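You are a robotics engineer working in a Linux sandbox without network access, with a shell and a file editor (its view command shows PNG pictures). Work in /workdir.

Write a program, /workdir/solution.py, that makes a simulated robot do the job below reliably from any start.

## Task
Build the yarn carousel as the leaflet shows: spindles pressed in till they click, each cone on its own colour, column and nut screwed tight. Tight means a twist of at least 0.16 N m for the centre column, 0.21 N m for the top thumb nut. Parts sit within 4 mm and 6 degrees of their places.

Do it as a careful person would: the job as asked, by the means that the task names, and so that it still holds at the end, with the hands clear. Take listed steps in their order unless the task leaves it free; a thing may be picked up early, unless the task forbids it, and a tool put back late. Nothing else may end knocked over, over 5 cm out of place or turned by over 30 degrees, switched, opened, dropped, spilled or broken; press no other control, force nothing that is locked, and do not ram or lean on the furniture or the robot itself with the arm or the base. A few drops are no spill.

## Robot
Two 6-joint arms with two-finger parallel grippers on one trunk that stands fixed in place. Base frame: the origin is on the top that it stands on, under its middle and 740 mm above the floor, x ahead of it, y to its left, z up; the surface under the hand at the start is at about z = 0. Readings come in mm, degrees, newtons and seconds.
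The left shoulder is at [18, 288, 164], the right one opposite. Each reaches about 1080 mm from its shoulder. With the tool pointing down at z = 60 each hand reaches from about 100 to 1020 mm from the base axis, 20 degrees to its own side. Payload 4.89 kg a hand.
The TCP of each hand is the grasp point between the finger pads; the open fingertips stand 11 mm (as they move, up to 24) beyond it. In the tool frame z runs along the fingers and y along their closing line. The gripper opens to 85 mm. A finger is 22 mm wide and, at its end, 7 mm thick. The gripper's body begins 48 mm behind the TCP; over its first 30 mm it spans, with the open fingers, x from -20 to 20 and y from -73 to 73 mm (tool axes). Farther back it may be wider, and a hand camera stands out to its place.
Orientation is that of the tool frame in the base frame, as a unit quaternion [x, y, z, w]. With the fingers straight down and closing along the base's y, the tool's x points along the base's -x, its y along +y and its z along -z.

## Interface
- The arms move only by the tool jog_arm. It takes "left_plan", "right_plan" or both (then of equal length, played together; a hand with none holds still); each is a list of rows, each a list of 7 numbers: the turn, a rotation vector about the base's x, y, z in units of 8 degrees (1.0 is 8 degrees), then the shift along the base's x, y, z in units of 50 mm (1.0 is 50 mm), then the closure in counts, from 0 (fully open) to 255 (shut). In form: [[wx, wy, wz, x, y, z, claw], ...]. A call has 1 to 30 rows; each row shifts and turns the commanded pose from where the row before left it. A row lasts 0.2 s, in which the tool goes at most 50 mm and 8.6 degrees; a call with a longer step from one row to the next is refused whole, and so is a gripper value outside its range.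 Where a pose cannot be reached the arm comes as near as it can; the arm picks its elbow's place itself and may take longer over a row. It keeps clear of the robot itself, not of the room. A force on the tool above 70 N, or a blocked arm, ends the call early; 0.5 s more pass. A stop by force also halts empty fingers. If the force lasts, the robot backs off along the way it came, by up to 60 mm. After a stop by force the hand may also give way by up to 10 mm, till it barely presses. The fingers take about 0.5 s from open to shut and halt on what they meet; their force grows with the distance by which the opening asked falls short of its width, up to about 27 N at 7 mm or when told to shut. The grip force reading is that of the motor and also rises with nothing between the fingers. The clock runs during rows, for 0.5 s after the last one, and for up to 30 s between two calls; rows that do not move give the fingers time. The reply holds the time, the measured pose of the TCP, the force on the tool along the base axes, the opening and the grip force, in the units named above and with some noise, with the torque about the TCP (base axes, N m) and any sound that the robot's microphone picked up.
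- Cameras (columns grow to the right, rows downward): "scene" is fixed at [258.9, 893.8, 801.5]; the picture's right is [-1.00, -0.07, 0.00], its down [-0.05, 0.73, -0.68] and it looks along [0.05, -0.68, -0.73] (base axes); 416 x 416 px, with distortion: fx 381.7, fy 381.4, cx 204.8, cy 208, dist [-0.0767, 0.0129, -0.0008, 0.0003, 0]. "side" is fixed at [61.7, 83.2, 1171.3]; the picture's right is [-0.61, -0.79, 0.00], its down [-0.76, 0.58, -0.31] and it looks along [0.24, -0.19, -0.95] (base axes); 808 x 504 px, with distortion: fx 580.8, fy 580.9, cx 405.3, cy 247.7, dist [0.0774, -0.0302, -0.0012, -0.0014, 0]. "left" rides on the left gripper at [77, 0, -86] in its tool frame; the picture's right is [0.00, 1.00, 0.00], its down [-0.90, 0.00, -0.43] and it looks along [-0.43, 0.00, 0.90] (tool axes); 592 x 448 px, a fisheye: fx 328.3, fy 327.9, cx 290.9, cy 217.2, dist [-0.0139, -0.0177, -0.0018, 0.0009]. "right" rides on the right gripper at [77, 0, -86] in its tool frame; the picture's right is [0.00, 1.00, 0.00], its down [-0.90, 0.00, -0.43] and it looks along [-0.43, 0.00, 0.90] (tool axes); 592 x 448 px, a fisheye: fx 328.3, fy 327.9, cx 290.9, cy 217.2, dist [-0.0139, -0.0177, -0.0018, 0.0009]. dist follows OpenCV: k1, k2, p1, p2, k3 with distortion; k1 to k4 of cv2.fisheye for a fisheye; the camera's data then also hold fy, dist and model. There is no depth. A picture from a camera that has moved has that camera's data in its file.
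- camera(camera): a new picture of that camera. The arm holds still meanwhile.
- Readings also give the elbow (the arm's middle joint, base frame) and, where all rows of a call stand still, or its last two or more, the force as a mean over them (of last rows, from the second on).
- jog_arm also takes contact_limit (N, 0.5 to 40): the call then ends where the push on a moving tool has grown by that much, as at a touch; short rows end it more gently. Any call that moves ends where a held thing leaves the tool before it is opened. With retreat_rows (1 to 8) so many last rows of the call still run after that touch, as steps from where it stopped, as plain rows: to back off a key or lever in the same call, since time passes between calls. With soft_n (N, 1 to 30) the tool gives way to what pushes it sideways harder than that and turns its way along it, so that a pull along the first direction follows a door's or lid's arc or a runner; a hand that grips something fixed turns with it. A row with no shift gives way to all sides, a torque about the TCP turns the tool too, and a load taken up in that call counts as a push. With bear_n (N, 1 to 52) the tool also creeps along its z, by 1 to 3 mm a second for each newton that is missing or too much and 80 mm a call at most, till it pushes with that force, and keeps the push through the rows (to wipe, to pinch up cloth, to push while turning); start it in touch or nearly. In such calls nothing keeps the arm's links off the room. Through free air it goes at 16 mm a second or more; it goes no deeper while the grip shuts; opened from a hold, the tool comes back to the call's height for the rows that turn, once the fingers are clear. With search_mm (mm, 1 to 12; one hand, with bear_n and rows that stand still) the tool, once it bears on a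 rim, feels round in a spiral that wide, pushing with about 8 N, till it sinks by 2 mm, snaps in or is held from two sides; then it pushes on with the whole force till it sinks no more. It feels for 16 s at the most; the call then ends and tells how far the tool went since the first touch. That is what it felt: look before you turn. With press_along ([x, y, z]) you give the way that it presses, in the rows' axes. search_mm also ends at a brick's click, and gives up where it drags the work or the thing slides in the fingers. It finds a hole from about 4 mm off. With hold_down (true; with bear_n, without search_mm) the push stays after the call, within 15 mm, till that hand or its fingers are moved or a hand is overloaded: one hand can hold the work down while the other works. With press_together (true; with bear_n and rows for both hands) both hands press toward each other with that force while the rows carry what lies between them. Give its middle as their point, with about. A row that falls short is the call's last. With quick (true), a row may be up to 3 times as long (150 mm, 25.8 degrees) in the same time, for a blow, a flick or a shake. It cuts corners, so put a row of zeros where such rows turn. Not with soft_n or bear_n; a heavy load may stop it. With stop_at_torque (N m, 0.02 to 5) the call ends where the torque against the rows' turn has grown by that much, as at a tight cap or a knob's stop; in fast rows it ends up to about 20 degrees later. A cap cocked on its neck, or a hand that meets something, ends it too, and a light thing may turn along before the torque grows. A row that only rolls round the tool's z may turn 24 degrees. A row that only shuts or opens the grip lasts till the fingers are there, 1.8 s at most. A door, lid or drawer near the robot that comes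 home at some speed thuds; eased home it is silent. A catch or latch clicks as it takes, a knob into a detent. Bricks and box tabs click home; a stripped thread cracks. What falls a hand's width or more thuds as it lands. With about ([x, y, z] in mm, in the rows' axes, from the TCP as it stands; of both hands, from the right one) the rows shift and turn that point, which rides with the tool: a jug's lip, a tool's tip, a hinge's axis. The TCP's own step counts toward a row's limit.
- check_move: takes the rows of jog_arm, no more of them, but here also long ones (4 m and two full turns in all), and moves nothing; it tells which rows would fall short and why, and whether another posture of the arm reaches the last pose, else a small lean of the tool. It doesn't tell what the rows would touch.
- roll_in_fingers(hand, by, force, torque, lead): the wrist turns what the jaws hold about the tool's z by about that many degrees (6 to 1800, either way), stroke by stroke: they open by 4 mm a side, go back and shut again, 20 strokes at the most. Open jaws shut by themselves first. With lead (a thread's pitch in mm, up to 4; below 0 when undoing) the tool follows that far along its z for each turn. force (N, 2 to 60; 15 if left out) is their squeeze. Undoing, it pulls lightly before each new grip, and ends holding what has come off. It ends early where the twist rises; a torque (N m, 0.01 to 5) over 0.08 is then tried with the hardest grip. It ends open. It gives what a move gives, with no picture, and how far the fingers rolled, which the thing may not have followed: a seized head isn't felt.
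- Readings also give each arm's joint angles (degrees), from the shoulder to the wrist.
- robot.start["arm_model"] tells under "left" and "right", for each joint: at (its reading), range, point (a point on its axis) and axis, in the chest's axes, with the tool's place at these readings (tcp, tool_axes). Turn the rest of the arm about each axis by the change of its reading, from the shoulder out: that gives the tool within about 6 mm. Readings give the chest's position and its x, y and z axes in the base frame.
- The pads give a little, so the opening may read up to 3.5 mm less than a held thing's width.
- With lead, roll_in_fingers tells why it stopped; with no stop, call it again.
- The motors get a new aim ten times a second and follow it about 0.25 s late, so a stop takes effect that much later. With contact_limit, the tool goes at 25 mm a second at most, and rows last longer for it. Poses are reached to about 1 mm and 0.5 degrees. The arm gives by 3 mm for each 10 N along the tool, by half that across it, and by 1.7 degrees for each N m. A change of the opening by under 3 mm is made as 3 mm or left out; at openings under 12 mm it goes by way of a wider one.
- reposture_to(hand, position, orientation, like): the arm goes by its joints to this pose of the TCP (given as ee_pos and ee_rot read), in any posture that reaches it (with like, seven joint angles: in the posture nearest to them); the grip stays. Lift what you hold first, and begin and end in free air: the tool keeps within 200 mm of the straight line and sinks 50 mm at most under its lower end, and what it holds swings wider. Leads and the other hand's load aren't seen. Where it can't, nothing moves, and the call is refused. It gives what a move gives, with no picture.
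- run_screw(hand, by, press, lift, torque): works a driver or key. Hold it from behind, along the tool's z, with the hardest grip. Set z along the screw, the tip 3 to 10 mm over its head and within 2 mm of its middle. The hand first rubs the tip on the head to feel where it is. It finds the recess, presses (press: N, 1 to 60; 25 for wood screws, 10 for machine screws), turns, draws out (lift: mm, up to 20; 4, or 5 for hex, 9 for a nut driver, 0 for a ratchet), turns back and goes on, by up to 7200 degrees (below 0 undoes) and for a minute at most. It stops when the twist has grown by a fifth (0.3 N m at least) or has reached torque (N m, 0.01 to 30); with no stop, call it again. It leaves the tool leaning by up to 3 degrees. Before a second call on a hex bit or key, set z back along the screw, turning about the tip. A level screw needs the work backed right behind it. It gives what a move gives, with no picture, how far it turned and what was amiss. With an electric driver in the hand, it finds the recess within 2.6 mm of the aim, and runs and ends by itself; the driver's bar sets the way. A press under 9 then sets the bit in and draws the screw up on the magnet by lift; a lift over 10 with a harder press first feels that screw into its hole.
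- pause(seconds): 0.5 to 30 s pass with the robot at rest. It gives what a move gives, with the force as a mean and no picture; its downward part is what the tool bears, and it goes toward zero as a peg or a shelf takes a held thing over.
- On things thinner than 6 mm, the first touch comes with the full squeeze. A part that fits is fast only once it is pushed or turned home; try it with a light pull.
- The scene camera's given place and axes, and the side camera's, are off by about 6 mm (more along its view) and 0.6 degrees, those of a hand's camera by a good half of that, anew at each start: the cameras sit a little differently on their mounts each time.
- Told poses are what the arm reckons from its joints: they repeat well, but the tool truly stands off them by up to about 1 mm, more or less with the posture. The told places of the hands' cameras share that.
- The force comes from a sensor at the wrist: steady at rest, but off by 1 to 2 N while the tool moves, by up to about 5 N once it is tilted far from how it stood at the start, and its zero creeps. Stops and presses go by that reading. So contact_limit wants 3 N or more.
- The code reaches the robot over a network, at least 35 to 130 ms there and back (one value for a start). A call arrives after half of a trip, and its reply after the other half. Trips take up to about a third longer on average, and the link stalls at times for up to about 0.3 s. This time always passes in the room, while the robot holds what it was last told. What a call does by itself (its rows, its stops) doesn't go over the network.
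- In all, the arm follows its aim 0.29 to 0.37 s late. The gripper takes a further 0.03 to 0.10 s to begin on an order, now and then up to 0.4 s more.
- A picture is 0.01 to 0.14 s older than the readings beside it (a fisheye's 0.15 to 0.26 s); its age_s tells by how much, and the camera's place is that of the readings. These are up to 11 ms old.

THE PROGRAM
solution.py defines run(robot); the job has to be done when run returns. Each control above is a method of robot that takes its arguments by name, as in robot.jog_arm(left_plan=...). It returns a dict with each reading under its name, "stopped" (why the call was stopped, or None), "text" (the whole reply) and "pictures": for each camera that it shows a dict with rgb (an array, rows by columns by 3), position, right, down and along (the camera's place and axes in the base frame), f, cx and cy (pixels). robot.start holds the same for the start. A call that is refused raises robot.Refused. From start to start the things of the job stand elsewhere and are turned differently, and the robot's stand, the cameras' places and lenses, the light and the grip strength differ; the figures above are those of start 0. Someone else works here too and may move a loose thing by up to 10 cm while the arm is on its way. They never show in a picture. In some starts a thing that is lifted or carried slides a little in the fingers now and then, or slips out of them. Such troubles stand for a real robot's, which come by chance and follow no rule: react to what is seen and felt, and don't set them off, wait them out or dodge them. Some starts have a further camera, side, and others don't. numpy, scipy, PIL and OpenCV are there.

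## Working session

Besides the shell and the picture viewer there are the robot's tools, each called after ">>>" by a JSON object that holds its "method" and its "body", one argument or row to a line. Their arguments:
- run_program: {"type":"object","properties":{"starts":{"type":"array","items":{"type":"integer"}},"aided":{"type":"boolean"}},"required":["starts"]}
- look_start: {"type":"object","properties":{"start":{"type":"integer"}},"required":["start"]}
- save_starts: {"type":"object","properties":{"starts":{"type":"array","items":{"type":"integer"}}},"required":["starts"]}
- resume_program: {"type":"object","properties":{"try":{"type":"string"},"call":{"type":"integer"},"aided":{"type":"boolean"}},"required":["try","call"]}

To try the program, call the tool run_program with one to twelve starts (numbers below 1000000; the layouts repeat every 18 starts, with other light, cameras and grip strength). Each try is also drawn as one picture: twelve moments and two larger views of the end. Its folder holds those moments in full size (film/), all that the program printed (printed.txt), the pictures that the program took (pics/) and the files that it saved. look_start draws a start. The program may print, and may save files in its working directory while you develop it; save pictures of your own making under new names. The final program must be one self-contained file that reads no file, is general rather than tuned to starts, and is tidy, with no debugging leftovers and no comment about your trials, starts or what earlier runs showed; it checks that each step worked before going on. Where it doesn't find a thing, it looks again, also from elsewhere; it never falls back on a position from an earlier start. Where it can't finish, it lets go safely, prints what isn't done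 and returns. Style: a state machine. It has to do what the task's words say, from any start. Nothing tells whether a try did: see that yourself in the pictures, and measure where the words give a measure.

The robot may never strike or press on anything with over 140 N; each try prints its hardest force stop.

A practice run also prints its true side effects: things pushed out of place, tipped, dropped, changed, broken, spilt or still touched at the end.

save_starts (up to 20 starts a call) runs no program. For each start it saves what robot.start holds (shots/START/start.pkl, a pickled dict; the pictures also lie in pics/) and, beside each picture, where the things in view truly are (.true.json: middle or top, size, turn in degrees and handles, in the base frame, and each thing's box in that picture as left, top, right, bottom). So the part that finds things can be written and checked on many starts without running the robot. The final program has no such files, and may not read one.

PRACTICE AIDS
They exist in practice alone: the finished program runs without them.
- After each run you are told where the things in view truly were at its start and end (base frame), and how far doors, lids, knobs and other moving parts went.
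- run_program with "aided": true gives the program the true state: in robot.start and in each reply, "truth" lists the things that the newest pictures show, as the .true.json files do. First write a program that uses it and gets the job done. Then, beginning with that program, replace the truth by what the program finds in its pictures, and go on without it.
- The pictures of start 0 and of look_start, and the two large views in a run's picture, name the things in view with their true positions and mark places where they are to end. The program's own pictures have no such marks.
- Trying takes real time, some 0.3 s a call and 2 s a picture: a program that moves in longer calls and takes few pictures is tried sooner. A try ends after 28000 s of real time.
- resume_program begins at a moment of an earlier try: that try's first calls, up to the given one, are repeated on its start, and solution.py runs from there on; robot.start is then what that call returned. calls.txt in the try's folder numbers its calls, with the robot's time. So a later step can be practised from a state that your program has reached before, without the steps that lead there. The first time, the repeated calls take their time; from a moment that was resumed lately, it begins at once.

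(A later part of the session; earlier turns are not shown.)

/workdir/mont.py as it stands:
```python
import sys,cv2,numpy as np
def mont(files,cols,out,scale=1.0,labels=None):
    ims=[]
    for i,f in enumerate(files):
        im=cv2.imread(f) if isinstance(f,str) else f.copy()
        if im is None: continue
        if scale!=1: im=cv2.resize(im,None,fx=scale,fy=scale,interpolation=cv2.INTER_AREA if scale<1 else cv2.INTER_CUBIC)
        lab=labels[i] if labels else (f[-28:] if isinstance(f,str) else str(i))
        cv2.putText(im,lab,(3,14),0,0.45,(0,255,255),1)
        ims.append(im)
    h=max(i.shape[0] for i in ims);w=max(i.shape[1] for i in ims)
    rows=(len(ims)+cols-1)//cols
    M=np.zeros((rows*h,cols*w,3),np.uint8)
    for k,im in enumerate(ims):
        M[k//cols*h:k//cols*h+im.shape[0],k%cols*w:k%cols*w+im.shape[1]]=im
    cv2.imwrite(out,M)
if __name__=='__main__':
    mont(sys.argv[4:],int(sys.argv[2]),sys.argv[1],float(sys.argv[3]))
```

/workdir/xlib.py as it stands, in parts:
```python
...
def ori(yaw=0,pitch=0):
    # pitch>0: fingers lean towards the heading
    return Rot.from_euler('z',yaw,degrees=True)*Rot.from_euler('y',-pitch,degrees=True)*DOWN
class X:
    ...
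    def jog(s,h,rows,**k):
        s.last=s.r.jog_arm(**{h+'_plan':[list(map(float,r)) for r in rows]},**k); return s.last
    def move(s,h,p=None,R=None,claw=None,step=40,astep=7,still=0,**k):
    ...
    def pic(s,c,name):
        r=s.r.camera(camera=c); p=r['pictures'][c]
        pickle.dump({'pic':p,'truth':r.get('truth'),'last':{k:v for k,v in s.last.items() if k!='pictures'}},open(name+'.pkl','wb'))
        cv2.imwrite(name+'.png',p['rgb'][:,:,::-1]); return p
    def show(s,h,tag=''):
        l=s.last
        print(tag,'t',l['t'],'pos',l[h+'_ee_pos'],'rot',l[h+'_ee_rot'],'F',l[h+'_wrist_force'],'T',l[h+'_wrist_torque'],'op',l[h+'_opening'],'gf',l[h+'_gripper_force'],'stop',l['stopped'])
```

View /workdir/v/a.png

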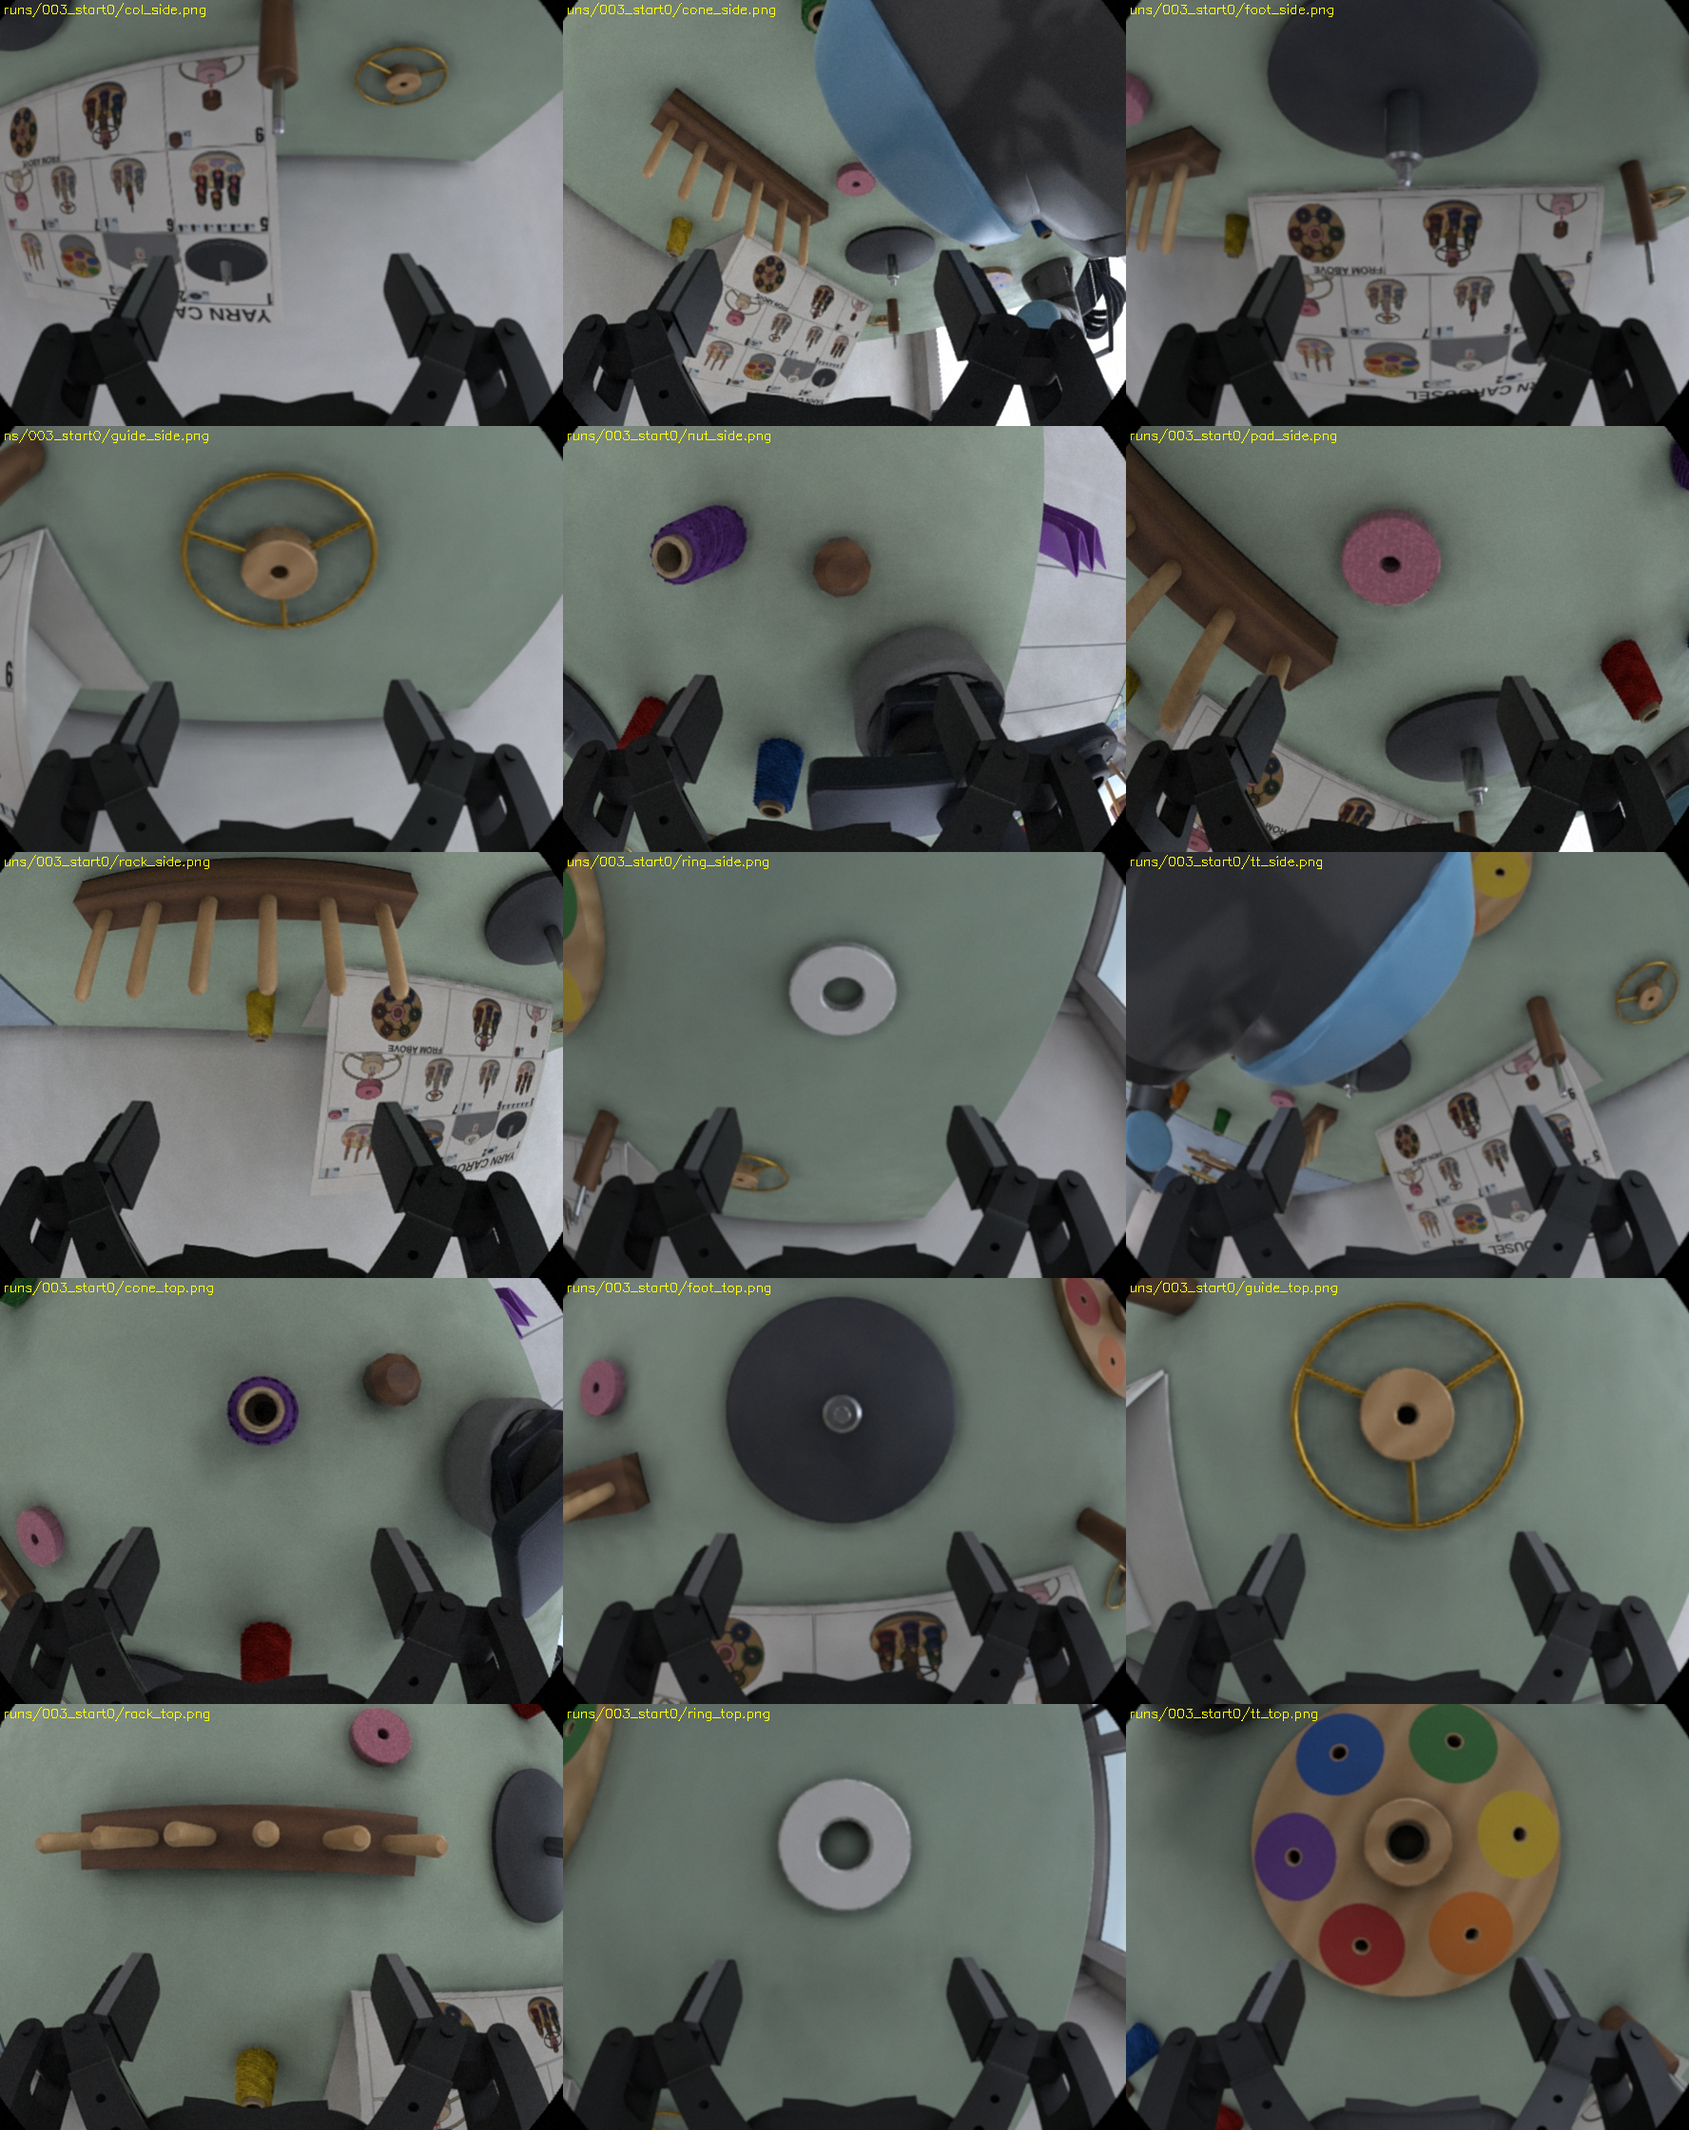

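```bash
cd /workdir; cat > cam.py <<'E'
import numpy as np, cv2, pickle
class Cam:
    def __init__(s,p):
        s.p=p; s.rgb=p['rgb']; s.o=np.array(p['position'],float)
        s.R=np.array([p['right'],p['down'],p['along']],float)
        s.K=np.array([[p['f'],0,p['cx']],[0,p.get('fy',p['f']),p['cy']],[0,0,1.]]); s.d=np.array(p['dist'],float); s.fish=p['model']=='fisheye'
    def proj(s,P):
        q=(np.asarray(P,float)-s.o)@s.R.T
        if s.fish:
            r=np.hypot(q[...,0],q[...,1])+1e-9; t=np.arctan2(r,q[...,2]); t2=t*t; k=s.d
            m=t*(1+t2*(k[0]+t2*(k[1]+t2*(k[2]+t2*k[3]))))/r
            x,y=q[...,0]*m,q[...,1]*m
        else:
            x=q[...,0]/q[...,2];y=q[...,1]/q[...,2];r2=x*x+y*y;k=s.d
            m=1+r2*(k[0]+r2*(k[1]+r2*k[4]))
            x,y=x*m+2*k[2]*x*y+k[3]*(r2+2*x*x),y*m+k[2]*(r2+2*y*y)+2*k[3]*x*y
        return np.stack([x*s.K[0,0]+s.K[0,2],y*s.K[1,1]+s.K[1,2]],-1)
    def ray(s,uv):
        uv=np.asarray(uv,float).reshape(-1,1,2)
        n=(cv2.fisheye.undistortPoints(uv,s.K,s.d) if s.fish else cv2.undistortPoints(uv,s.K,s.d)).reshape(-1,2)
        d=np.c_[n,np.ones(len(n))]@s.R
        return d/np.linalg.norm(d,axis=1,keepdims=True)
    def hit(s,uv,z):
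        d=s.ray(uv); return s.o+d*((z-s.o[2])/d[:,2:3])
    def plane(s,c,a,b,half,res):
        g=np.arange(-half,half+res/2,res); A,B=np.meshgrid(g,g)
        P=np.array(c,float)+A[...,None]*np.array(a,float)+B[...,None]*np.array(b,float)
        uv=s.proj(P).astype(np.float32)
        return cv2.remap(s.rgb,uv[...,0],uv[...,1],cv2.INTER_CUBIC)
def load(f): return Cam(pickle.load(open(f,'rb'))['pic'])
def grid(im,half,res,step=10,gain=1.4):
    im=np.clip(im[:,:,::-1]*gain,0,255).astype(np.uint8).copy(); n=im.shape[0]
    for v in np.arange(-(half//step)*step,half+.1,step):
        k=int(round((v+half)/res))
        ov=im.copy(); cv2.line(ov,(k,0),(k,n),(255,255,0),1); cv2.line(ov,(0,k),(n,k),(255,255,0),1)
        im=cv2.addWeighted(ov,.5 if v==0 else .22,im,.5 if v==0 else .78,0)
    return im
E
python3 - <<'E'
from cam import *
from mont import mont
R='runs/003_start0/'
def side(f,c,half,yaw=0):
    C=load(R+f+'.pkl'); d=np.array(c[:2])-C.o[:2]; d/=np.linalg.norm(d)
    return grid(C.plane(c,[d[1],-d[0],0],[0,0,-1],half,half/200),half,half/200)
def top(f,c,half):
    C=load(R+f+'.pkl'); return grid(C.plane(c,[0,-1,0],[-1,0,0],half,half/200),half,half/200)
ims=[side('foot_side',[372,73,40],40),side('col_side',[463,314,100],40),side('rack_side',[432,-198,60],50),top('foot_top',[372,73,56],20),
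top('ring_top',[326,562,8],40),top('tt_top',[250,345,34],40),top('tt_top',[250,345,16],100),top('guide_top',[549,450,16],30),top('cone_top',[133,-111,64],20),top('cone_top',[65,-95,20],30),top('pad_side',[336,-129,16],30),top('rack_top',[432,-198,99],20)]
mont(ims,4,'v/a.png',labels='foot z40,col z100,spindle z60,foot z56,ring,hub z34,tt z16,guide,cone,nut,pad,spindle'.split(','))
E
```

```text
(no output)
```

View /workdir/v/a.png

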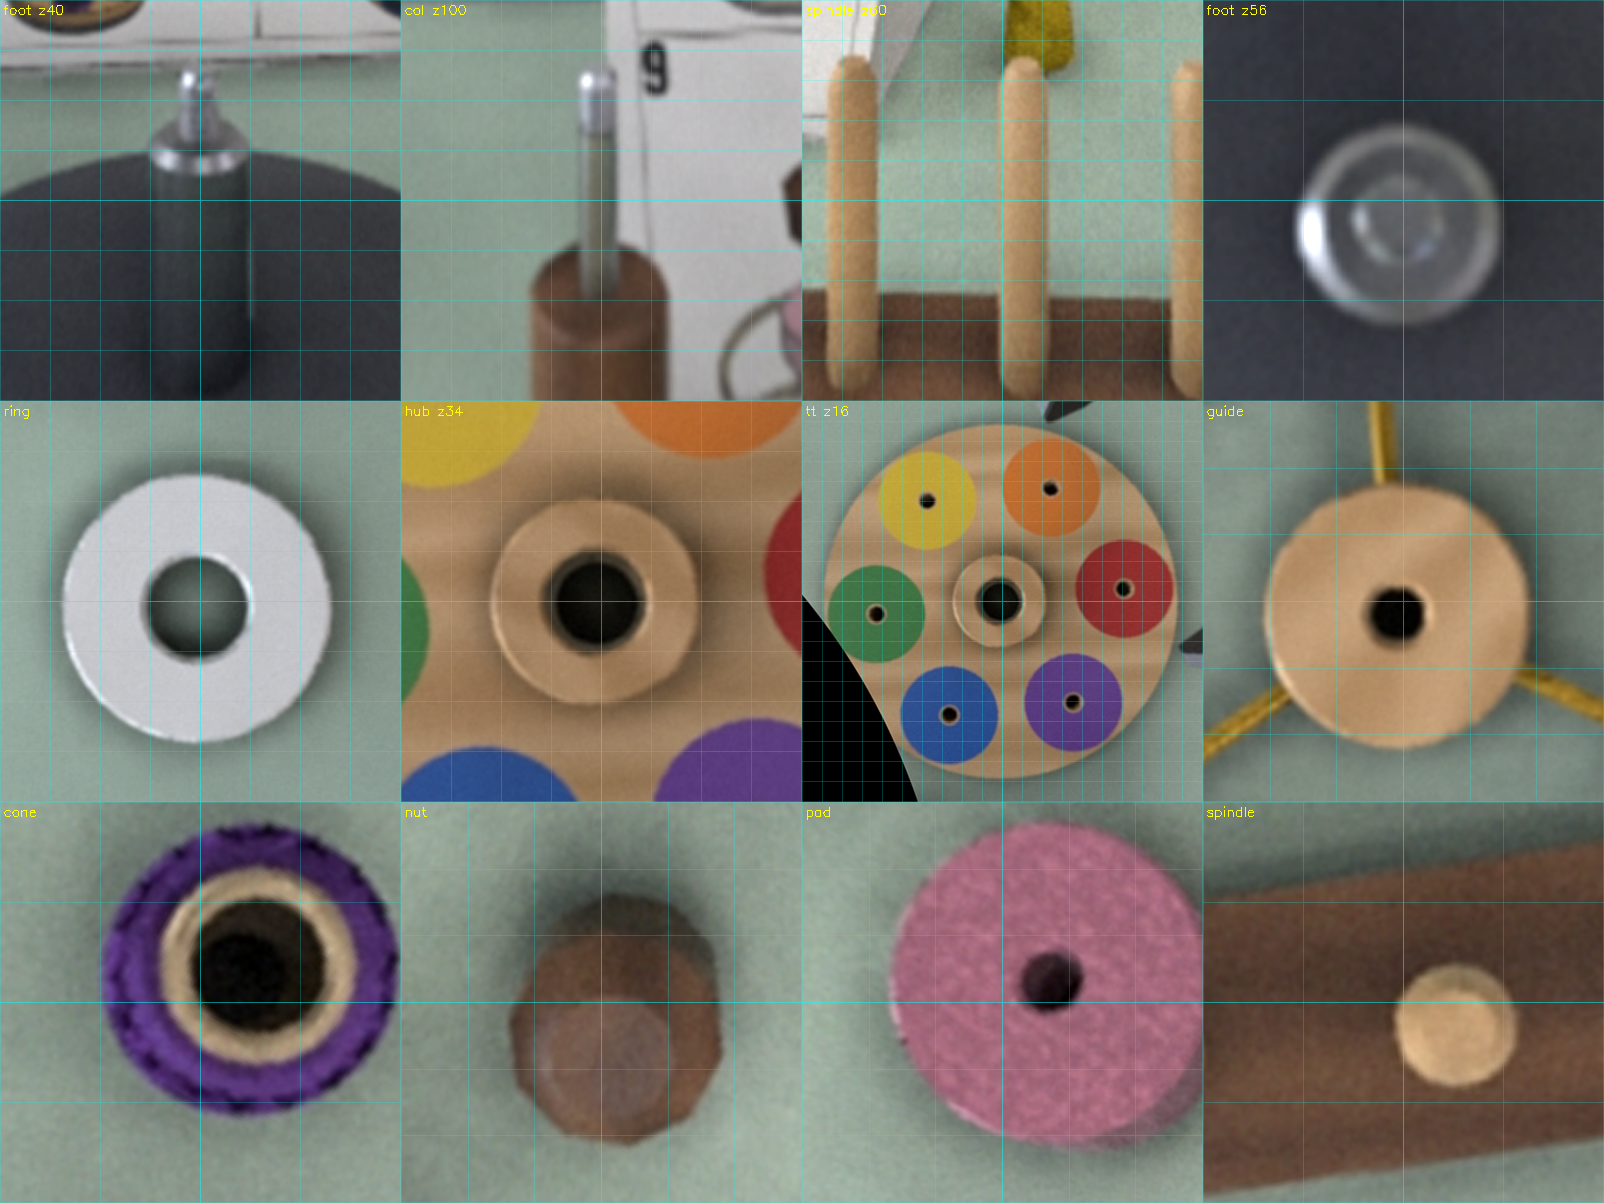

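```bash
cd /workdir; cat xlib.py > solution.py; cat >> solution.py <<'E'
def run(robot):
    x=X(robot); h='left'
    x.move(h,[450,94,330],ori(0,0))
    x.move(h,[326,562,200],ori(0,0)); x.show(h,'arrive')
    for i in range(3): x.jog(h,[[0]*7]); x.show(h,'zero')
    for i in range(3): x.move(h,[326,562,200],ori(0,0)); x.show(h,'corr')
    for d in (.3,.3,.3,-.3,-.3,-.3,1,-1): x.jog(h,[[0,0,0,d/50,0,0,0]]); x.show(h,'dx%.1f'%d)
    for c in (30,60,90,120,150,180,210,230,255,150,0):
        x.move(h,claw=c,still=1); print(c,x.last['left_opening'],x.last['left_gripper_force'],x.last['t'])
    # fingertip lengths
    for c in (0,90,150,255):
        x.move(h,[326,650,40],claw=c,still=2)
        r=x.move(h,[326,650,0],contact_limit=3); x.show(h,'tip%d'%c)
    print(r['text'])
    x.move(h,[326,650,60],claw=30)
    x.move(h,[326,562,60],claw=30); x.move(h,[326,562,22.5],still=1); x.show(h,'at ring')
    x.move(h,claw=130,still=2); x.show(h,'grip'); 
    x.move(h,[326,562,220]); x.show(h,'lift'); x.pic(h,'ring_held')
    x.move(h,[372,73,220]); x.move(h,[372,73,100],still=1); x.show(h,'above'); x.pic(h,'ring_above')
    r=x.move(h,[372,73,30],contact_limit=5); x.show(h,'down'); print(r['text']); x.pic(h,'ring_down')
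E
```

```text
(no output)
```

>>> {"method": "run_program", "body": {
  "starts": [0],
  "aided": true
}}

```text
start 0: the program ran to its end; ended at 60 s after 46 calls; force stops 1, the hardest at 70 N; side effects: carousel ring is still touched; picture: runs/004_start0/film.png
truly, at the start (base frame, mm): iron foot middle [372.0, 73.0, 34.0], turned -5.0 degrees; thrust ring middle [326.0, 562.0, 4.0], turned -24.0 degrees; turntable middle [250.0, 345.0, 17.0], turned -84.0 degrees; yarn cone middle [218.0, 33.0, 32.0], turned -105.0 degrees; yarn cone middle [137.0, -294.0, 32.0], turned 117.0 degrees; yarn cone middle [634.0, -176.0, 32.0], turned -30.0 degrees; yarn cone middle [254.0, -335.0, 32.0], turned 9.0 degrees; yarn cone middle [109.0, 68.0, 32.0], turned -72.0 degrees; yarn cone middle [133.0, -111.0, 32.0], turned -108.0 degrees; yarn guide middle [549.0, 450.0, 8.0], turned 4.0 degrees; felt needle pad middle [336.0, -129.0, 8.0], turned -169.0 degrees; centre column middle [463.0, 314.0, 64.0], turned -33.0 degrees; cone spindle middle [420.0, -115.0, 56.0], turned 8.0 degrees; cone spindle middle [426.0, -156.0, 56.0], turned 8.0 degrees; cone spindle middle [432.0, -198.0, 56.0], turned 8.0 degrees; cone spindle middle [438.0, -239.0, 56.0], turned 8.0 degrees
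truly, at the end (base frame, mm): iron foot middle [372.0, 73.0, 34.0], turned -5.0 degrees; thrust ring middle [373.0, 73.0, 56.0], turned -25.0 degrees; turntable middle [250.0, 345.0, 17.0], turned -84.0 degrees; yarn cone middle [218.0, 33.0, 32.0], turned -105.0 degrees; yarn cone middle [137.0, -294.0, 32.0], turned 117.0 degrees; yarn cone middle [634.0, -176.0, 32.0], turned -30.0 degrees; yarn cone middle [254.0, -335.0, 32.0], turned 9.0 degrees; yarn cone middle [109.0, 68.0, 32.0], turned -72.0 degrees; yarn cone middle [133.0, -111.0, 32.0], turned -108.0 degrees; yarn guide middle [549.0, 450.0, 8.0], turned 4.0 degrees; felt needle pad middle [336.0, -129.0, 8.0], turned -169.0 degrees; centre column middle [463.0, 314.0, 64.0], turned -33.0 degrees; cone spindle middle [420.0, -115.0, 56.0], turned 8.0 degrees; cone spindle middle [426.0, -156.0, 56.0], turned 8.0 degrees; cone spindle middle [432.0, -198.0, 56.0], turned 8.0 degrees; cone spindle middle [438.0, -239.0, 56.0], turned 8.0 degrees
, -0.1, -0.4]
right_wrist_torque: [0.01, 0.01, 0.0]
right_opening: 85.3
right_gripper_force: 0.1
right_joint angles: [-16.2, -11.3, 0.0, 107.6, 96.3, 90.1, -16.3]
right_elbow: [-17.7, -390.0, 581.2]
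left joints allow a turn about the tool's z of: [110.0, -230.0]
chest position: [0.0, 0.1, 163.9]
chest axes: [[1.0, 0.0, 0.0], [0.0, 1.0, 0.0001], [0.0, -0.0001, 1.0]]
stops so far: 1, the hardest at 70 N
stopped in row 1 (left hand): the force on the tool passed its limit at 70 N (the readings are from after the stop); the commanded pose is now the measured one
at ring t 49.3 pos [326.6, 562.0, 22.6] rot [0.0, 1.0, 0.001, 0.0] F [0.0, -0.3, 0.4] T [0.04, 0.01, 0.03] op 74.8 gf 0.0 stop None
grip t 50.8 pos [326.6, 562.0, 22.7] rot [0.0, 1.0, 0.001, 0.0] F [0.2, 0.0, 0.5] T [0.04, 0.05, 0.04] op 53.7 gf 26.6 stop None
lift t 52.5 pos [325.6, 561.8, 219.9] rot [0.0, 1.0, 0.001, 0.0] F [-0.3, -0.6, -1.3] T [0.09, -0.04, 0.0] op 53.7 gf 26.7 stop None
above t 57.8 pos [372.7, 72.8, 99.9] rot [0.0, 1.0, 0.001, 0.0] F [-0.4, 0.0, 0.0] T [0.02, -0.03, 0.02] op 53.7 gf 26.9 stop None
STOPPED stopped in row 1 (left hand): the force on the tool changed by as much as was asked; the commanded pose now lies on the row's line, as far along as the tool got
down t 59.9 pos [372.9, 72.7, 74.8] rot [0.0, 1.0, 0.001, 0.0] F [-0.3, -0.3, -0.2] T [0.05, -0.03, -0.01] op 53.7 gf 26.7 stop stopped in row 1 (left hand): the force on the tool changed by as much as was asked; the commanded pose now lies on the row's line, as far along as the tool got
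t: 59.9
left_ee_pos: [372.9, 72.7, 74.8]
left_ee_rot: [0.0, 1.0, 0.001, 0.0]
left_wrist_force: [-0.3, -0.3, -0.2]
left_wrist_torque: [0.05, -0.03, -0.01]
left_opening: 53.7
left_gripper_force: 26.7
left_joint angles: [31.4, 8.4, 0.0, 124.7, 133.0, 90.1, 31.4]
left_elbow: [109.1, 382.0, 584.9]
right_ee_pos: [487.2, -405.2, 296.0]
right_ee_rot: [0.0, 1.0, -0.001, 0.0]
right_wrist_force: [-0.3, 0.0, -0.5]
right_wrist_torque: [0.01, -0.04, 0.0]
right_opening: 85.3
right_gripper_force: 0.0
right_joint angles: [-16.2, -11.3, 0.0, 107.6, 96.3, 90.1, -16.3]
right_elbow: [-17.7, -390.0, 581.2]
left joints allow a turn about the tool's z of: [200.0, -140.0]
chest position: [0.0, 0.1, 163.9]
chest axes: [[1.0, 0.0, 0.0], [0.0, 1.0, 0.0], [0.0, 0.0, 1.0]]
stops so far: 1, the hardest at 70 N
stopped in row 1 (left hand): the force on the tool changed by as much as was asked; the commanded pose now lies on the row's line, as far along as the tool got
```

```bash
cd /workdir; R=runs/004_start0; head -34 $R/printed.txt | cut -c1-230;  python3 mont.py v/a.png 3 1 $R/ring_held.png $R/ring_above.png $R/ring_down.png; ls -la --time-style=full-iso $R | head -20
```

```text
arrive t 5.0 pos [326.3, 561.5, 200.0] rot [0.0, 1.0, -0.002, 0.001] F [0.1, -0.7, 0.5] T [0.09, 0.02, 0.01] op 85.3 gf 0.0 stop None
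zero t 5.9 pos [326.5, 561.6, 200.2] rot [0.0, 1.0, 0.0, 0.0] F [0.1, -0.5, 0.5] T [0.06, 0.02, 0.01] op 85.3 gf 0.1 stop None
zero t 6.8 pos [326.5, 561.6, 200.2] rot [0.0, 1.0, 0.0, 0.0] F [0.0, -0.7, 0.4] T [0.07, 0.01, 0.01] op 85.3 gf 0.1 stop None
zero t 7.7 pos [326.5, 561.6, 200.2] rot [0.0, 1.0, 0.0, 0.0] F [0.0, -0.4, 0.4] T [0.05, 0.01, 0.01] op 85.3 gf 0.0 stop None
corr t 8.6 pos [326.3, 562.7, 200.2] rot [0.0, 1.0, 0.0, 0.0] F [-0.1, -0.5, 0.3] T [0.08, 0.0, -0.01] op 85.3 gf 0.0 stop None
corr t 9.5 pos [325.3, 561.6, 200.0] rot [0.0, 1.0, 0.0, 0.0] F [0.3, -1.0, 0.2] T [0.15, 0.07, 0.01] op 85.3 gf 0.1 stop None
corr t 10.4 pos [326.5, 561.7, 200.1] rot [0.0, 1.0, 0.0, 0.0] F [0.4, -1.4, 0.2] T [0.19, 0.08, 0.01] op 85.3 gf 0.2 stop None
dx0.3 t 11.3 pos [326.4, 561.7, 200.1] rot [0.0, 1.0, 0.0, 0.0] F [0.4, -1.8, 0.3] T [0.24, 0.07, 0.01] op 85.3 gf 0.1 stop None
dx0.3 t 12.2 pos [326.4, 561.7, 200.1] rot [0.0, 1.0, 0.0, 0.0] F [0.4, -1.5, 0.3] T [0.2, 0.07, 0.0] op 85.3 gf 0.0 stop None
dx0.3 t 13.1 pos [327.5, 561.8, 200.1] rot [0.0, 1.0, 0.0, 0.0] F [0.6, -1.8, 0.3] T [0.24, 0.09, 0.0] op 85.3 gf 0.2 stop None
dx-0.3 t 14.0 pos [327.4, 561.8, 200.1] rot [0.0, 1.0, 0.0, 0.0] F [0.5, -1.9, 0.2] T [0.25, 0.08, 0.01] op 85.3 gf 0.0 stop None
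dx-0.3 t 14.9 pos [326.6, 561.7, 200.1] rot [0.0, 1.0, 0.0, 0.0] F [0.3, -1.5, 0.0] T [0.19, 0.06, 0.0] op 85.3 gf 0.1 stop None
dx-0.3 t 15.8 pos [326.6, 561.7, 200.2] rot [0.0, 1.0, 0.0, 0.0] F [0.3, -1.4, 0.2] T [0.18, 0.06, 0.0] op 85.3 gf 0.1 stop None
dx1.0 t 16.7 pos [327.5, 561.6, 200.1] rot [0.0, 1.0, 0.0, 0.0] F [0.3, -1.1, 0.1] T [0.15, 0.05, -0.01] op 85.3 gf 0.0 stop None
dx-1.0 t 17.6 pos [326.4, 561.6, 200.0] rot [0.0, 1.0, 0.0, 0.0] F [0.7, -1.3, -0.2] T [0.18, 0.09, -0.01] op 85.3 gf 0.0 stop None
30 75.1 0.0 18.9
60 65.3 0.1 20.2
90 55.1 0.1 21.5
120 45.2 0.1 22.8
150 35.4 0.0 24.1
180 25.2 0.1 25.4
210 15.3 0.2 26.7
230 8.5 0.0 28.0
255 0.0 21.7 29.3
150 34.7 0.1 30.6
0 84.7 0.1 32.1
STOPPED stopped in row 2 (left hand): the force on the tool changed by as much as was asked; the commanded pose now lies on the row's line, as far along as the tool got
tip0 t 36.4 pos [325.9, 650.9, 11.2] rot [0.0, 1.0, 0.0, -0.001] F [0.2, 0.1, 1.0] T [0.1, -0.02, 0.03] op 85.3 gf 0.0 stop stopped in row 2 (left hand): the force on the tool changed by as much as was asked; the commanded pose no
STOPPED stopped in row 1 (left hand): the force on the tool changed by as much as was asked; the commanded pose now lies on the row's line, as far along as the tool got
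tip90 t 39.5 pos [326.3, 649.9, 19.9] rot [0.0, 1.0, 0.0, -0.001] F [0.4, -0.3, 1.0] T [0.1, 0.02, 0.02] op 55.8 gf 0.1 stop stopped in row 1 (left hand): the force on the tool changed by as much as was asked; the commanded pose n
STOPPED stopped in row 1 (left hand): the force on the tool changed by as much as was asked; the commanded pose now lies on the row's line, as far along as the tool got
tip150 t 42.5 pos [325.8, 650.2, 23.2] rot [0.0, 1.0, 0.0, -0.001] F [0.2, -0.5, 0.9] T [0.11, 0.0, 0.01] op 35.4 gf 0.0 stop stopped in row 1 (left hand): the force on the tool changed by as much as was asked; the commanded pose 
STOPPED stopped in row 1 (left hand): the force on the tool passed its limit at 70 N (the readings are from after the stop); the commanded pose is now the measured one
tip255 t 45.4 pos [326.1, 650.6, 23.9] rot [0.0, 1.0, 0.0, 0.0] F [0.3, 1.1, 3.9] T [0.11, -0.02, -0.01] op 0.0 gf 19.4 stop stopped in row 1 (left hand): the force on the tool passed its limit at 70 N (the readings are from after
total 4224
drwxr-xr-x 4 agent agent   4096 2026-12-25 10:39:02.668089059 +0000 .
drwxr-xr-x 5 agent agent   4096 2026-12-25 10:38:03.516086564 +0000 ..
-rw-r--r-- 1 agent agent    809 1970-01-01 00:00:00.000000000 +0000 calls.txt
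drwxr-xr-x 2 agent agent   4096 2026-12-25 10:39:02.660089058 +0000 film
-rw-r--r-- 1 agent agent 970215 1970-01-01 00:00:00.000000000 +0000 film.png
drwxr-xr-x 2 agent agent   4096 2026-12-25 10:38:44.691765833 +0000 pics
-rw-r--r-- 1 agent agent   6830 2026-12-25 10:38:43.708619520 +0000 printed.txt
-rw-r--r-- 1 agent agent 802245 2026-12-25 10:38:42.048871533 +0000 ring_above.pkl
-rw-r--r-- 1 agent agent 295567 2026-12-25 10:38:42.056088189 +0000 ring_above.png
-rw-r--r-- 1 agent agent 802735 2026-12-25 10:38:44.705414533 +0000 ring_down.pkl
-rw-r--r-- 1 agent agent 292952 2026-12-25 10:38:44.712088301 +0000 ring_down.png
-rw-r--r-- 1 agent agent 802256 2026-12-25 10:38:36.485469793 +0000 ring_held.pkl
-rw-r--r-- 1 agent agent 319277 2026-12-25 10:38:36.500087955 +0000 ring_held.png
-rw-r--r-- 1 agent agent   2893 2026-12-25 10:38:03.522542696 +0000 solution.py
```

View /workdir/v/a.png

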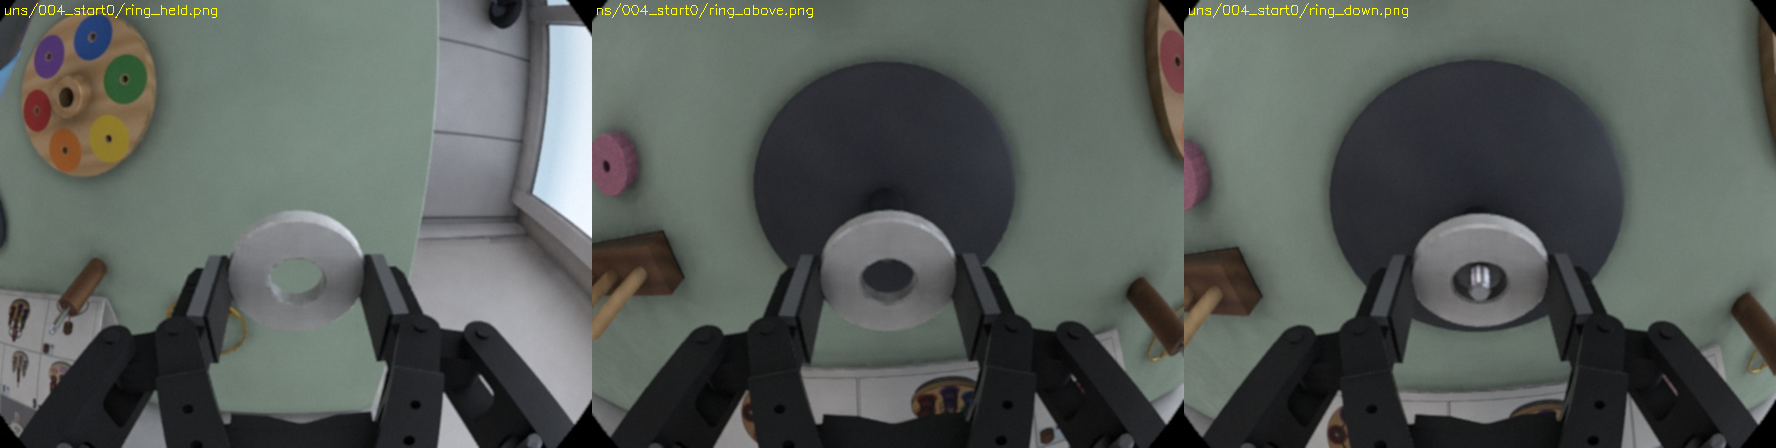

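```bash
cd /workdir; cat > xlib.py <<'E'
import numpy as np, cv2, pickle, json
from scipy.spatial.transform import Rotation as Rot
DOWN=Rot.from_quat([0,1,0,0])
def ori(yaw=0,pitch=0):
    return Rot.from_euler('z',yaw,degrees=True)*Rot.from_euler('y',-pitch,degrees=True)*DOWN
def cnt(w): return int(np.clip(round(255*(1-w/85.)),0,255))
class X:
    def __init__(s,robot,claw=None):
        s.r=robot; s.last=robot.start; s.claw=claw or {'left':0,'right':0}; s.cmd={}
        if 'left_ee_pos' not in s.last: s.last=robot.pause(seconds=.5)
        for h in ('left','right'): s.sync(h)
    def sync(s,h): s.cmd[h]=[s.pos(h),s.rot(h)]
    def pos(s,h): return np.array(s.last[h+'_ee_pos'],float)
    def rot(s,h): return Rot.from_quat(s.last[h+'_ee_rot'])
    def jog(s,h,rows,**k):
        s.last=s.r.jog_arm(**{h+'_plan':[list(map(float,r)) for r in rows]},**k)
        for r in rows:
            s.cmd[h][0]=s.cmd[h][0]+np.array(r[3:6])*50; s.cmd[h][1]=Rot.from_rotvec(np.array(r[:3])*8.,degrees=True)*s.cmd[h][1]
        if s.last['stopped'] or 'bear_n' in k or 'soft_n' in k or np.linalg.norm(s.cmd[h][0]-s.pos(h))>15: s.sync(h)
        return s.last
    def move(s,h,p=None,R=None,claw=None,step=40,astep=7,still=0,**k):
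        if claw is not None: s.claw[h]=claw
        d=np.zeros(3) if p is None else np.array(p,float)-s.cmd[h][0]
        w=np.zeros(3) if R is None else (R*s.cmd[h][1].inv()).as_rotvec(degrees=True)
        n=int(max(1,np.ceil(np.linalg.norm(d)/step),np.ceil(np.linalg.norm(w)/astep)))
        rows=[list(w/n/8)+list(d/n/50)+[s.claw[h]]]*n+[[0]*6+[s.claw[h]]]*still
        for i in range(0,len(rows),30):
            r=s.jog(h,rows[i:i+30],**k)
            if r['stopped']: break
        return r
    def rel(s,h,d,**k): return s.move(h,s.cmd[h][0]+np.array(d,float),**k)
    def still(s,h,n,**k): return s.jog(h,[[0]*6+[s.claw[h]]]*n,**k)
    def pic(s,c,name):
        r=s.r.camera(camera=c); p=r['pictures'][c]
        pickle.dump({'pic':p,'truth':r.get('truth'),'last':{k:v for k,v in s.last.items() if k!='pictures'}},open(name+'.pkl','wb'))
        cv2.imwrite(name+'.png',p['rgb'][:,:,::-1]); return p
    def truth(s,name):
        return [(t['centre'],t['yaw'],t['tilt']) for t in s.last.get('truth',[]) if name in t['name']]
    def show(s,h,tag='',name=None):
        l=s.last
        extra=[x for x in l['text'].split('\n') if not x.startswith(('t:','left','right','chest','stops so'))]
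        print(tag,'t',l['t'],'p',l[h+'_ee_pos'],'F',l[h+'_wrist_force'],'T',l[h+'_wrist_torque'],'op',l[h+'_opening'],'|',' / '.join(extra)[:330].replace('stopped in row','row').replace('the force on the tool changed by as much as was asked; the commanded pose now lies on the row\'s line, as far along as the tool got','CONTACT'),s.truth(name) if name else '')
E
cat xlib.py > solution.py; cat >> solution.py <<'E'
def run(robot):
    x=X(robot); h='left'
    x.move(h,[450,94,330],ori(0,0))
    x.move(h,[326,562,200],ori(0,0),claw=30)
    x.move(h,[326,562,40]); x.move(h,[326,562,21.3],step=10); x.show(h,'at ring')
    x.move(h,claw=150); x.show(h,'grip','ring')
    x.move(h,[326,562,220]); x.move(h,[372,73,220]); x.move(h,[372,73,100])
    for k,(dx,dy) in enumerate([(0,0),(-1,0),(0,1.5),(0,-1.5),(-2.5,0),(2,0)]):
        x.move(h,[372+dx,73+dy,90]); x.move(h,[372+dx,73+dy,78],step=5); x.show(h,'above %s %s'%(dx,dy),'ring')
        r=x.still(h,10,bear_n=6,search_mm=4); x.show(h,'  search','ring'); print([k for k in r if not k.startswith(('left','right'))])
        x.pic(h,'r%d'%k)
        x.rel(h,[0,0,90-x.cmd[h][0][2]],step=10); x.show(h,'  up','ring')
E
```

```text
(no output)
```

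>>> {"method": "run_program", "body": {
  "starts": [0],
  "aided": true
}}

```text
start 0: the program ran to its end; ended at 85 s after 38 calls; force stops 0; side effects: carousel ring is still touched; picture: runs/005_start0/film.png
truly, at the start (base frame, mm): iron foot middle [372.0, 73.0, 34.0], turned -5.0 degrees; thrust ring middle [326.0, 562.0, 4.0], turned -24.0 degrees; turntable middle [250.0, 345.0, 17.0], turned -84.0 degrees; yarn cone middle [218.0, 33.0, 32.0], turned -105.0 degrees; yarn cone middle [137.0, -294.0, 32.0], turned 117.0 degrees; yarn cone middle [634.0, -176.0, 32.0], turned -30.0 degrees; yarn cone middle [254.0, -335.0, 32.0], turned 9.0 degrees; yarn cone middle [109.0, 68.0, 32.0], turned -72.0 degrees; yarn cone middle [133.0, -111.0, 32.0], turned -108.0 degrees; yarn guide middle [549.0, 450.0, 8.0], turned 4.0 degrees; felt needle pad middle [336.0, -129.0, 8.0], turned -169.0 degrees; centre column middle [463.0, 314.0, 64.0], turned -33.0 degrees; cone spindle middle [420.0, -115.0, 56.0], turned 8.0 degrees; cone spindle middle [426.0, -156.0, 56.0], turned 8.0 degrees; cone spindle middle [432.0, -198.0, 56.0], turned 8.0 degrees; cone spindle middle [438.0, -239.0, 56.0], turned 8.0 degrees
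truly, at the end (base frame, mm): iron foot middle [372.0, 72.0, 34.0], turned -5.0 degrees; thrust ring middle [372.0, 73.0, 73.0], turned -26.0 degrees; turntable middle [250.0, 345.0, 17.0], turned -84.0 degrees; yarn cone middle [218.0, 33.0, 32.0], turned -105.0 degrees; yarn cone middle [137.0, -294.0, 32.0], turned 117.0 degrees; yarn cone middle [634.0, -176.0, 32.0], turned -30.0 degrees; yarn cone middle [254.0, -335.0, 32.0], turned 9.0 degrees; yarn cone middle [109.0, 68.0, 32.0], turned -72.0 degrees; yarn cone middle [133.0, -111.0, 32.0], turned -108.0 degrees; yarn guide middle [549.0, 450.0, 8.0], turned 4.0 degrees; felt needle pad middle [336.0, -129.0, 8.0], turned -169.0 degrees; centre column middle [463.0, 314.0, 64.0], turned -33.0 degrees; cone spindle middle [420.0, -115.0, 56.0], turned 8.0 degrees; cone spindle middle [426.0, -156.0, 56.0], turned 8.0 degrees; cone spindle middle [432.0, -198.0, 56.0], turned 8.0 degrees; cone spindle middle [438.0, -239.0, 56.0], turned 8.0 degrees
rs again, or is held from two sides; the commanded pose is now the measured one [([372.0, 73.0, 16.0], -25.0, 0)]
['stopped', 'text', 't', 'the left tool went since the first touch', 'chest position', 'chest axes', 'stopped in row 10 (left hand)', 'truth', 'pictures']
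  up t 51.8 p [371.7, 72.6, 90.1] F [-0.4, -1.0, -0.9] T [0.15, -0.07, 0.0] op 53.7 |  [([372.0, 73.0, 72.0], -25.0, 0)]
above 0 -1.5 t 54.0 p [372.1, 71.6, 78.2] F [0.1, -0.3, -0.4] T [0.05, 0.03, 0.02] op 53.7 |  [([372.0, 72.0, 60.0], -25.0, 0)]
  search t 61.4 p [372.1, 72.2, 33.7] F [0.3, -0.2, 0.8] T [0.06, 0.04, 0.03] op 53.7 | the left tool went since the first touch: [-0.2, 0.6, -40.3] / row 10 (left hand): it sank and bears again, or is held from two sides; the commanded pose is now the measured one [([372.0, 72.0, 16.0], -25.0, 0)]
['stopped', 'text', 't', 'the left tool went since the first touch', 'chest position', 'chest axes', 'stopped in row 10 (left hand)', 'truth', 'pictures']
  up t 63.3 p [371.8, 72.4, 90.1] F [0.3, -0.2, -0.5] T [0.03, 0.07, 0.0] op 53.7 |  [([372.0, 73.0, 72.0], -25.0, 0)]
above -2.5 0 t 65.5 p [369.4, 73.3, 77.8] F [-0.2, -0.4, 0.2] T [0.08, -0.03, 0.03] op 53.7 |  [([369.0, 73.0, 60.0], -25.0, 0)]
  search t 73.8 p [372.2, 72.7, 33.8] F [0.3, -0.4, 1.0] T [0.09, -0.01, 0.0] op 53.7 | the left tool went since the first touch: [1.8, -0.5, -40.9] / row 10 (left hand): it sank and bears again, or is held from two sides; the commanded pose is now the measured one [([372.0, 73.0, 16.0], -25.0, 0)]
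['stopped', 'text', 't', 'the left tool went since the first touch', 'chest position', 'chest axes', 'stopped in row 10 (left hand)', 'truth', 'pictures']
  up t 75.7 p [371.8, 72.6, 90.4] F [0.1, -0.7, -0.8] T [0.11, 0.01, 0.01] op 53.7 |  [([372.0, 73.0, 73.0], -25.0, 0)]
above 2 0 t 77.9 p [374.2, 72.6, 78.2] F [0.4, -0.3, 0.4] T [0.07, 0.08, 0.01] op 53.7 |  [([374.0, 73.0, 60.0], -25.0, 0)]
  search t 83.2 p [371.7, 72.2, 66.9] F [-0.3, -0.3, 0.3] T [0.04, -0.03, 0.01] op 53.7 | the left tool went since the first touch: [-2.5, -0.1, -8.3] / row 10 (left hand): it sank and bears again, or is held from two sides; the commanded pose is now the measured one [([372.0, 73.0, 50.0], -26.0, 12)]
['stopped', 'text', 't', 'the left tool went since the first touch', 'chest position', 'chest axes', 'stopped in row 10 (left hand)', 'truth', 'pictures']
  up t 84.6 p [371.6, 72.6, 90.7] F [-0.1, -0.4, -0.2] T [0.08, -0.04, 0.0] op 53.7 |  [([372.0, 73.0, 73.0], -26.0, 12)]
```

```bash
cd /workdir; cat xlib.py > solution.py; cat >> solution.py <<'E'
def run(robot):
    x=X(robot); h='left'
    x.move(h,[450,94,330],ori(0,0))
    x.move(h,[326,562,200],ori(0,0),claw=30)
    x.move(h,[326,562,40]); x.move(h,[326,562,21.3],step=10)
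    x.move(h,claw=150)
    x.move(h,[326,562,220]); x.move(h,[372,72.5,220]); x.move(h,[372,72.5,90]); x.move(h,[372,72.5,78],step=5)
    r=x.still(h,10,bear_n=6,search_mm=4); x.show(h,'ring','ring')
    x.move(h,claw=cnt(64)); x.rel(h,[0,0,180])
    x.move(h,[250,345,220],ori(-30)); x.move(h,[250,345,60]); x.move(h,[250,345,41],step=10); x.show(h,'at tt')
    x.move(h,claw=200); x.show(h,'grip','turnt'); x.move(h,[250,345,220]); x.show(h,'lift','turnt'); x.pic(h,'tt_held')
    x.move(h,[372,72.5,220]); x.move(h,[372,72.5,115]); x.move(h,[372,72.5,99],step=5); x.show(h,'above','turnt')
    r=x.still(h,10,bear_n=6,search_mm=4); x.show(h,'tt','turnt')
    x.move(h,claw=cnt(52)); x.show(h,'open','turnt'); x.rel(h,[0,0,80]); x.pic(h,'tt_on'); x.rel(h,[0,0,100]); x.move(h,[400,500,300],ori(0))
    (c,yaw,_),=x.truth('turnt') or [([372,73,37],-84,0)]
    h='right'
    for k,(sx,sy) in enumerate([(420.2,-115),(426,-156.4)]):
        x.move(h,[sx,sy,220],ori(8+90-90),claw=cnt(26)); x.move(h,[sx,sy,130]); x.pic(h,'sp_pre%d'%k); x.move(h,[sx,sy,95],step=10)
        x.move(h,claw=255); x.show(h,'grip'); x.move(h,[sx,sy,115],step=5); x.show(h,'pull'); x.move(h,[sx,sy,180]); x.pic(h,'sp_held%d'%k)
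        a=np.radians(yaw+180*k+60); p=np.array([372+62*np.cos(a),72.5+62*np.sin(a)])
        x.move(h,[*p,180]); x.move(h,[*p,135]); x.move(h,[*p,124],step=5); x.show(h,'above'); x.pic(h,'sp_above%d'%k)
        r=x.still(h,10,bear_n=10,search_mm=4); x.show(h,'search10','turnt'); print(x.truth('spindle'))
        for f in (15,20,25,30,36):
            r=x.still(h,8,bear_n=f); x.show(h,'bear%d'%f); print(x.truth('spindle'))
            if 'click' in r['text']: break
        x.pic(h,'sp_in%d'%k)
        x.move(h,claw=cnt(26)); x.rel(h,[0,0,80]); x.show(h,'up','turnt')
E
```

```text
(no output)
```

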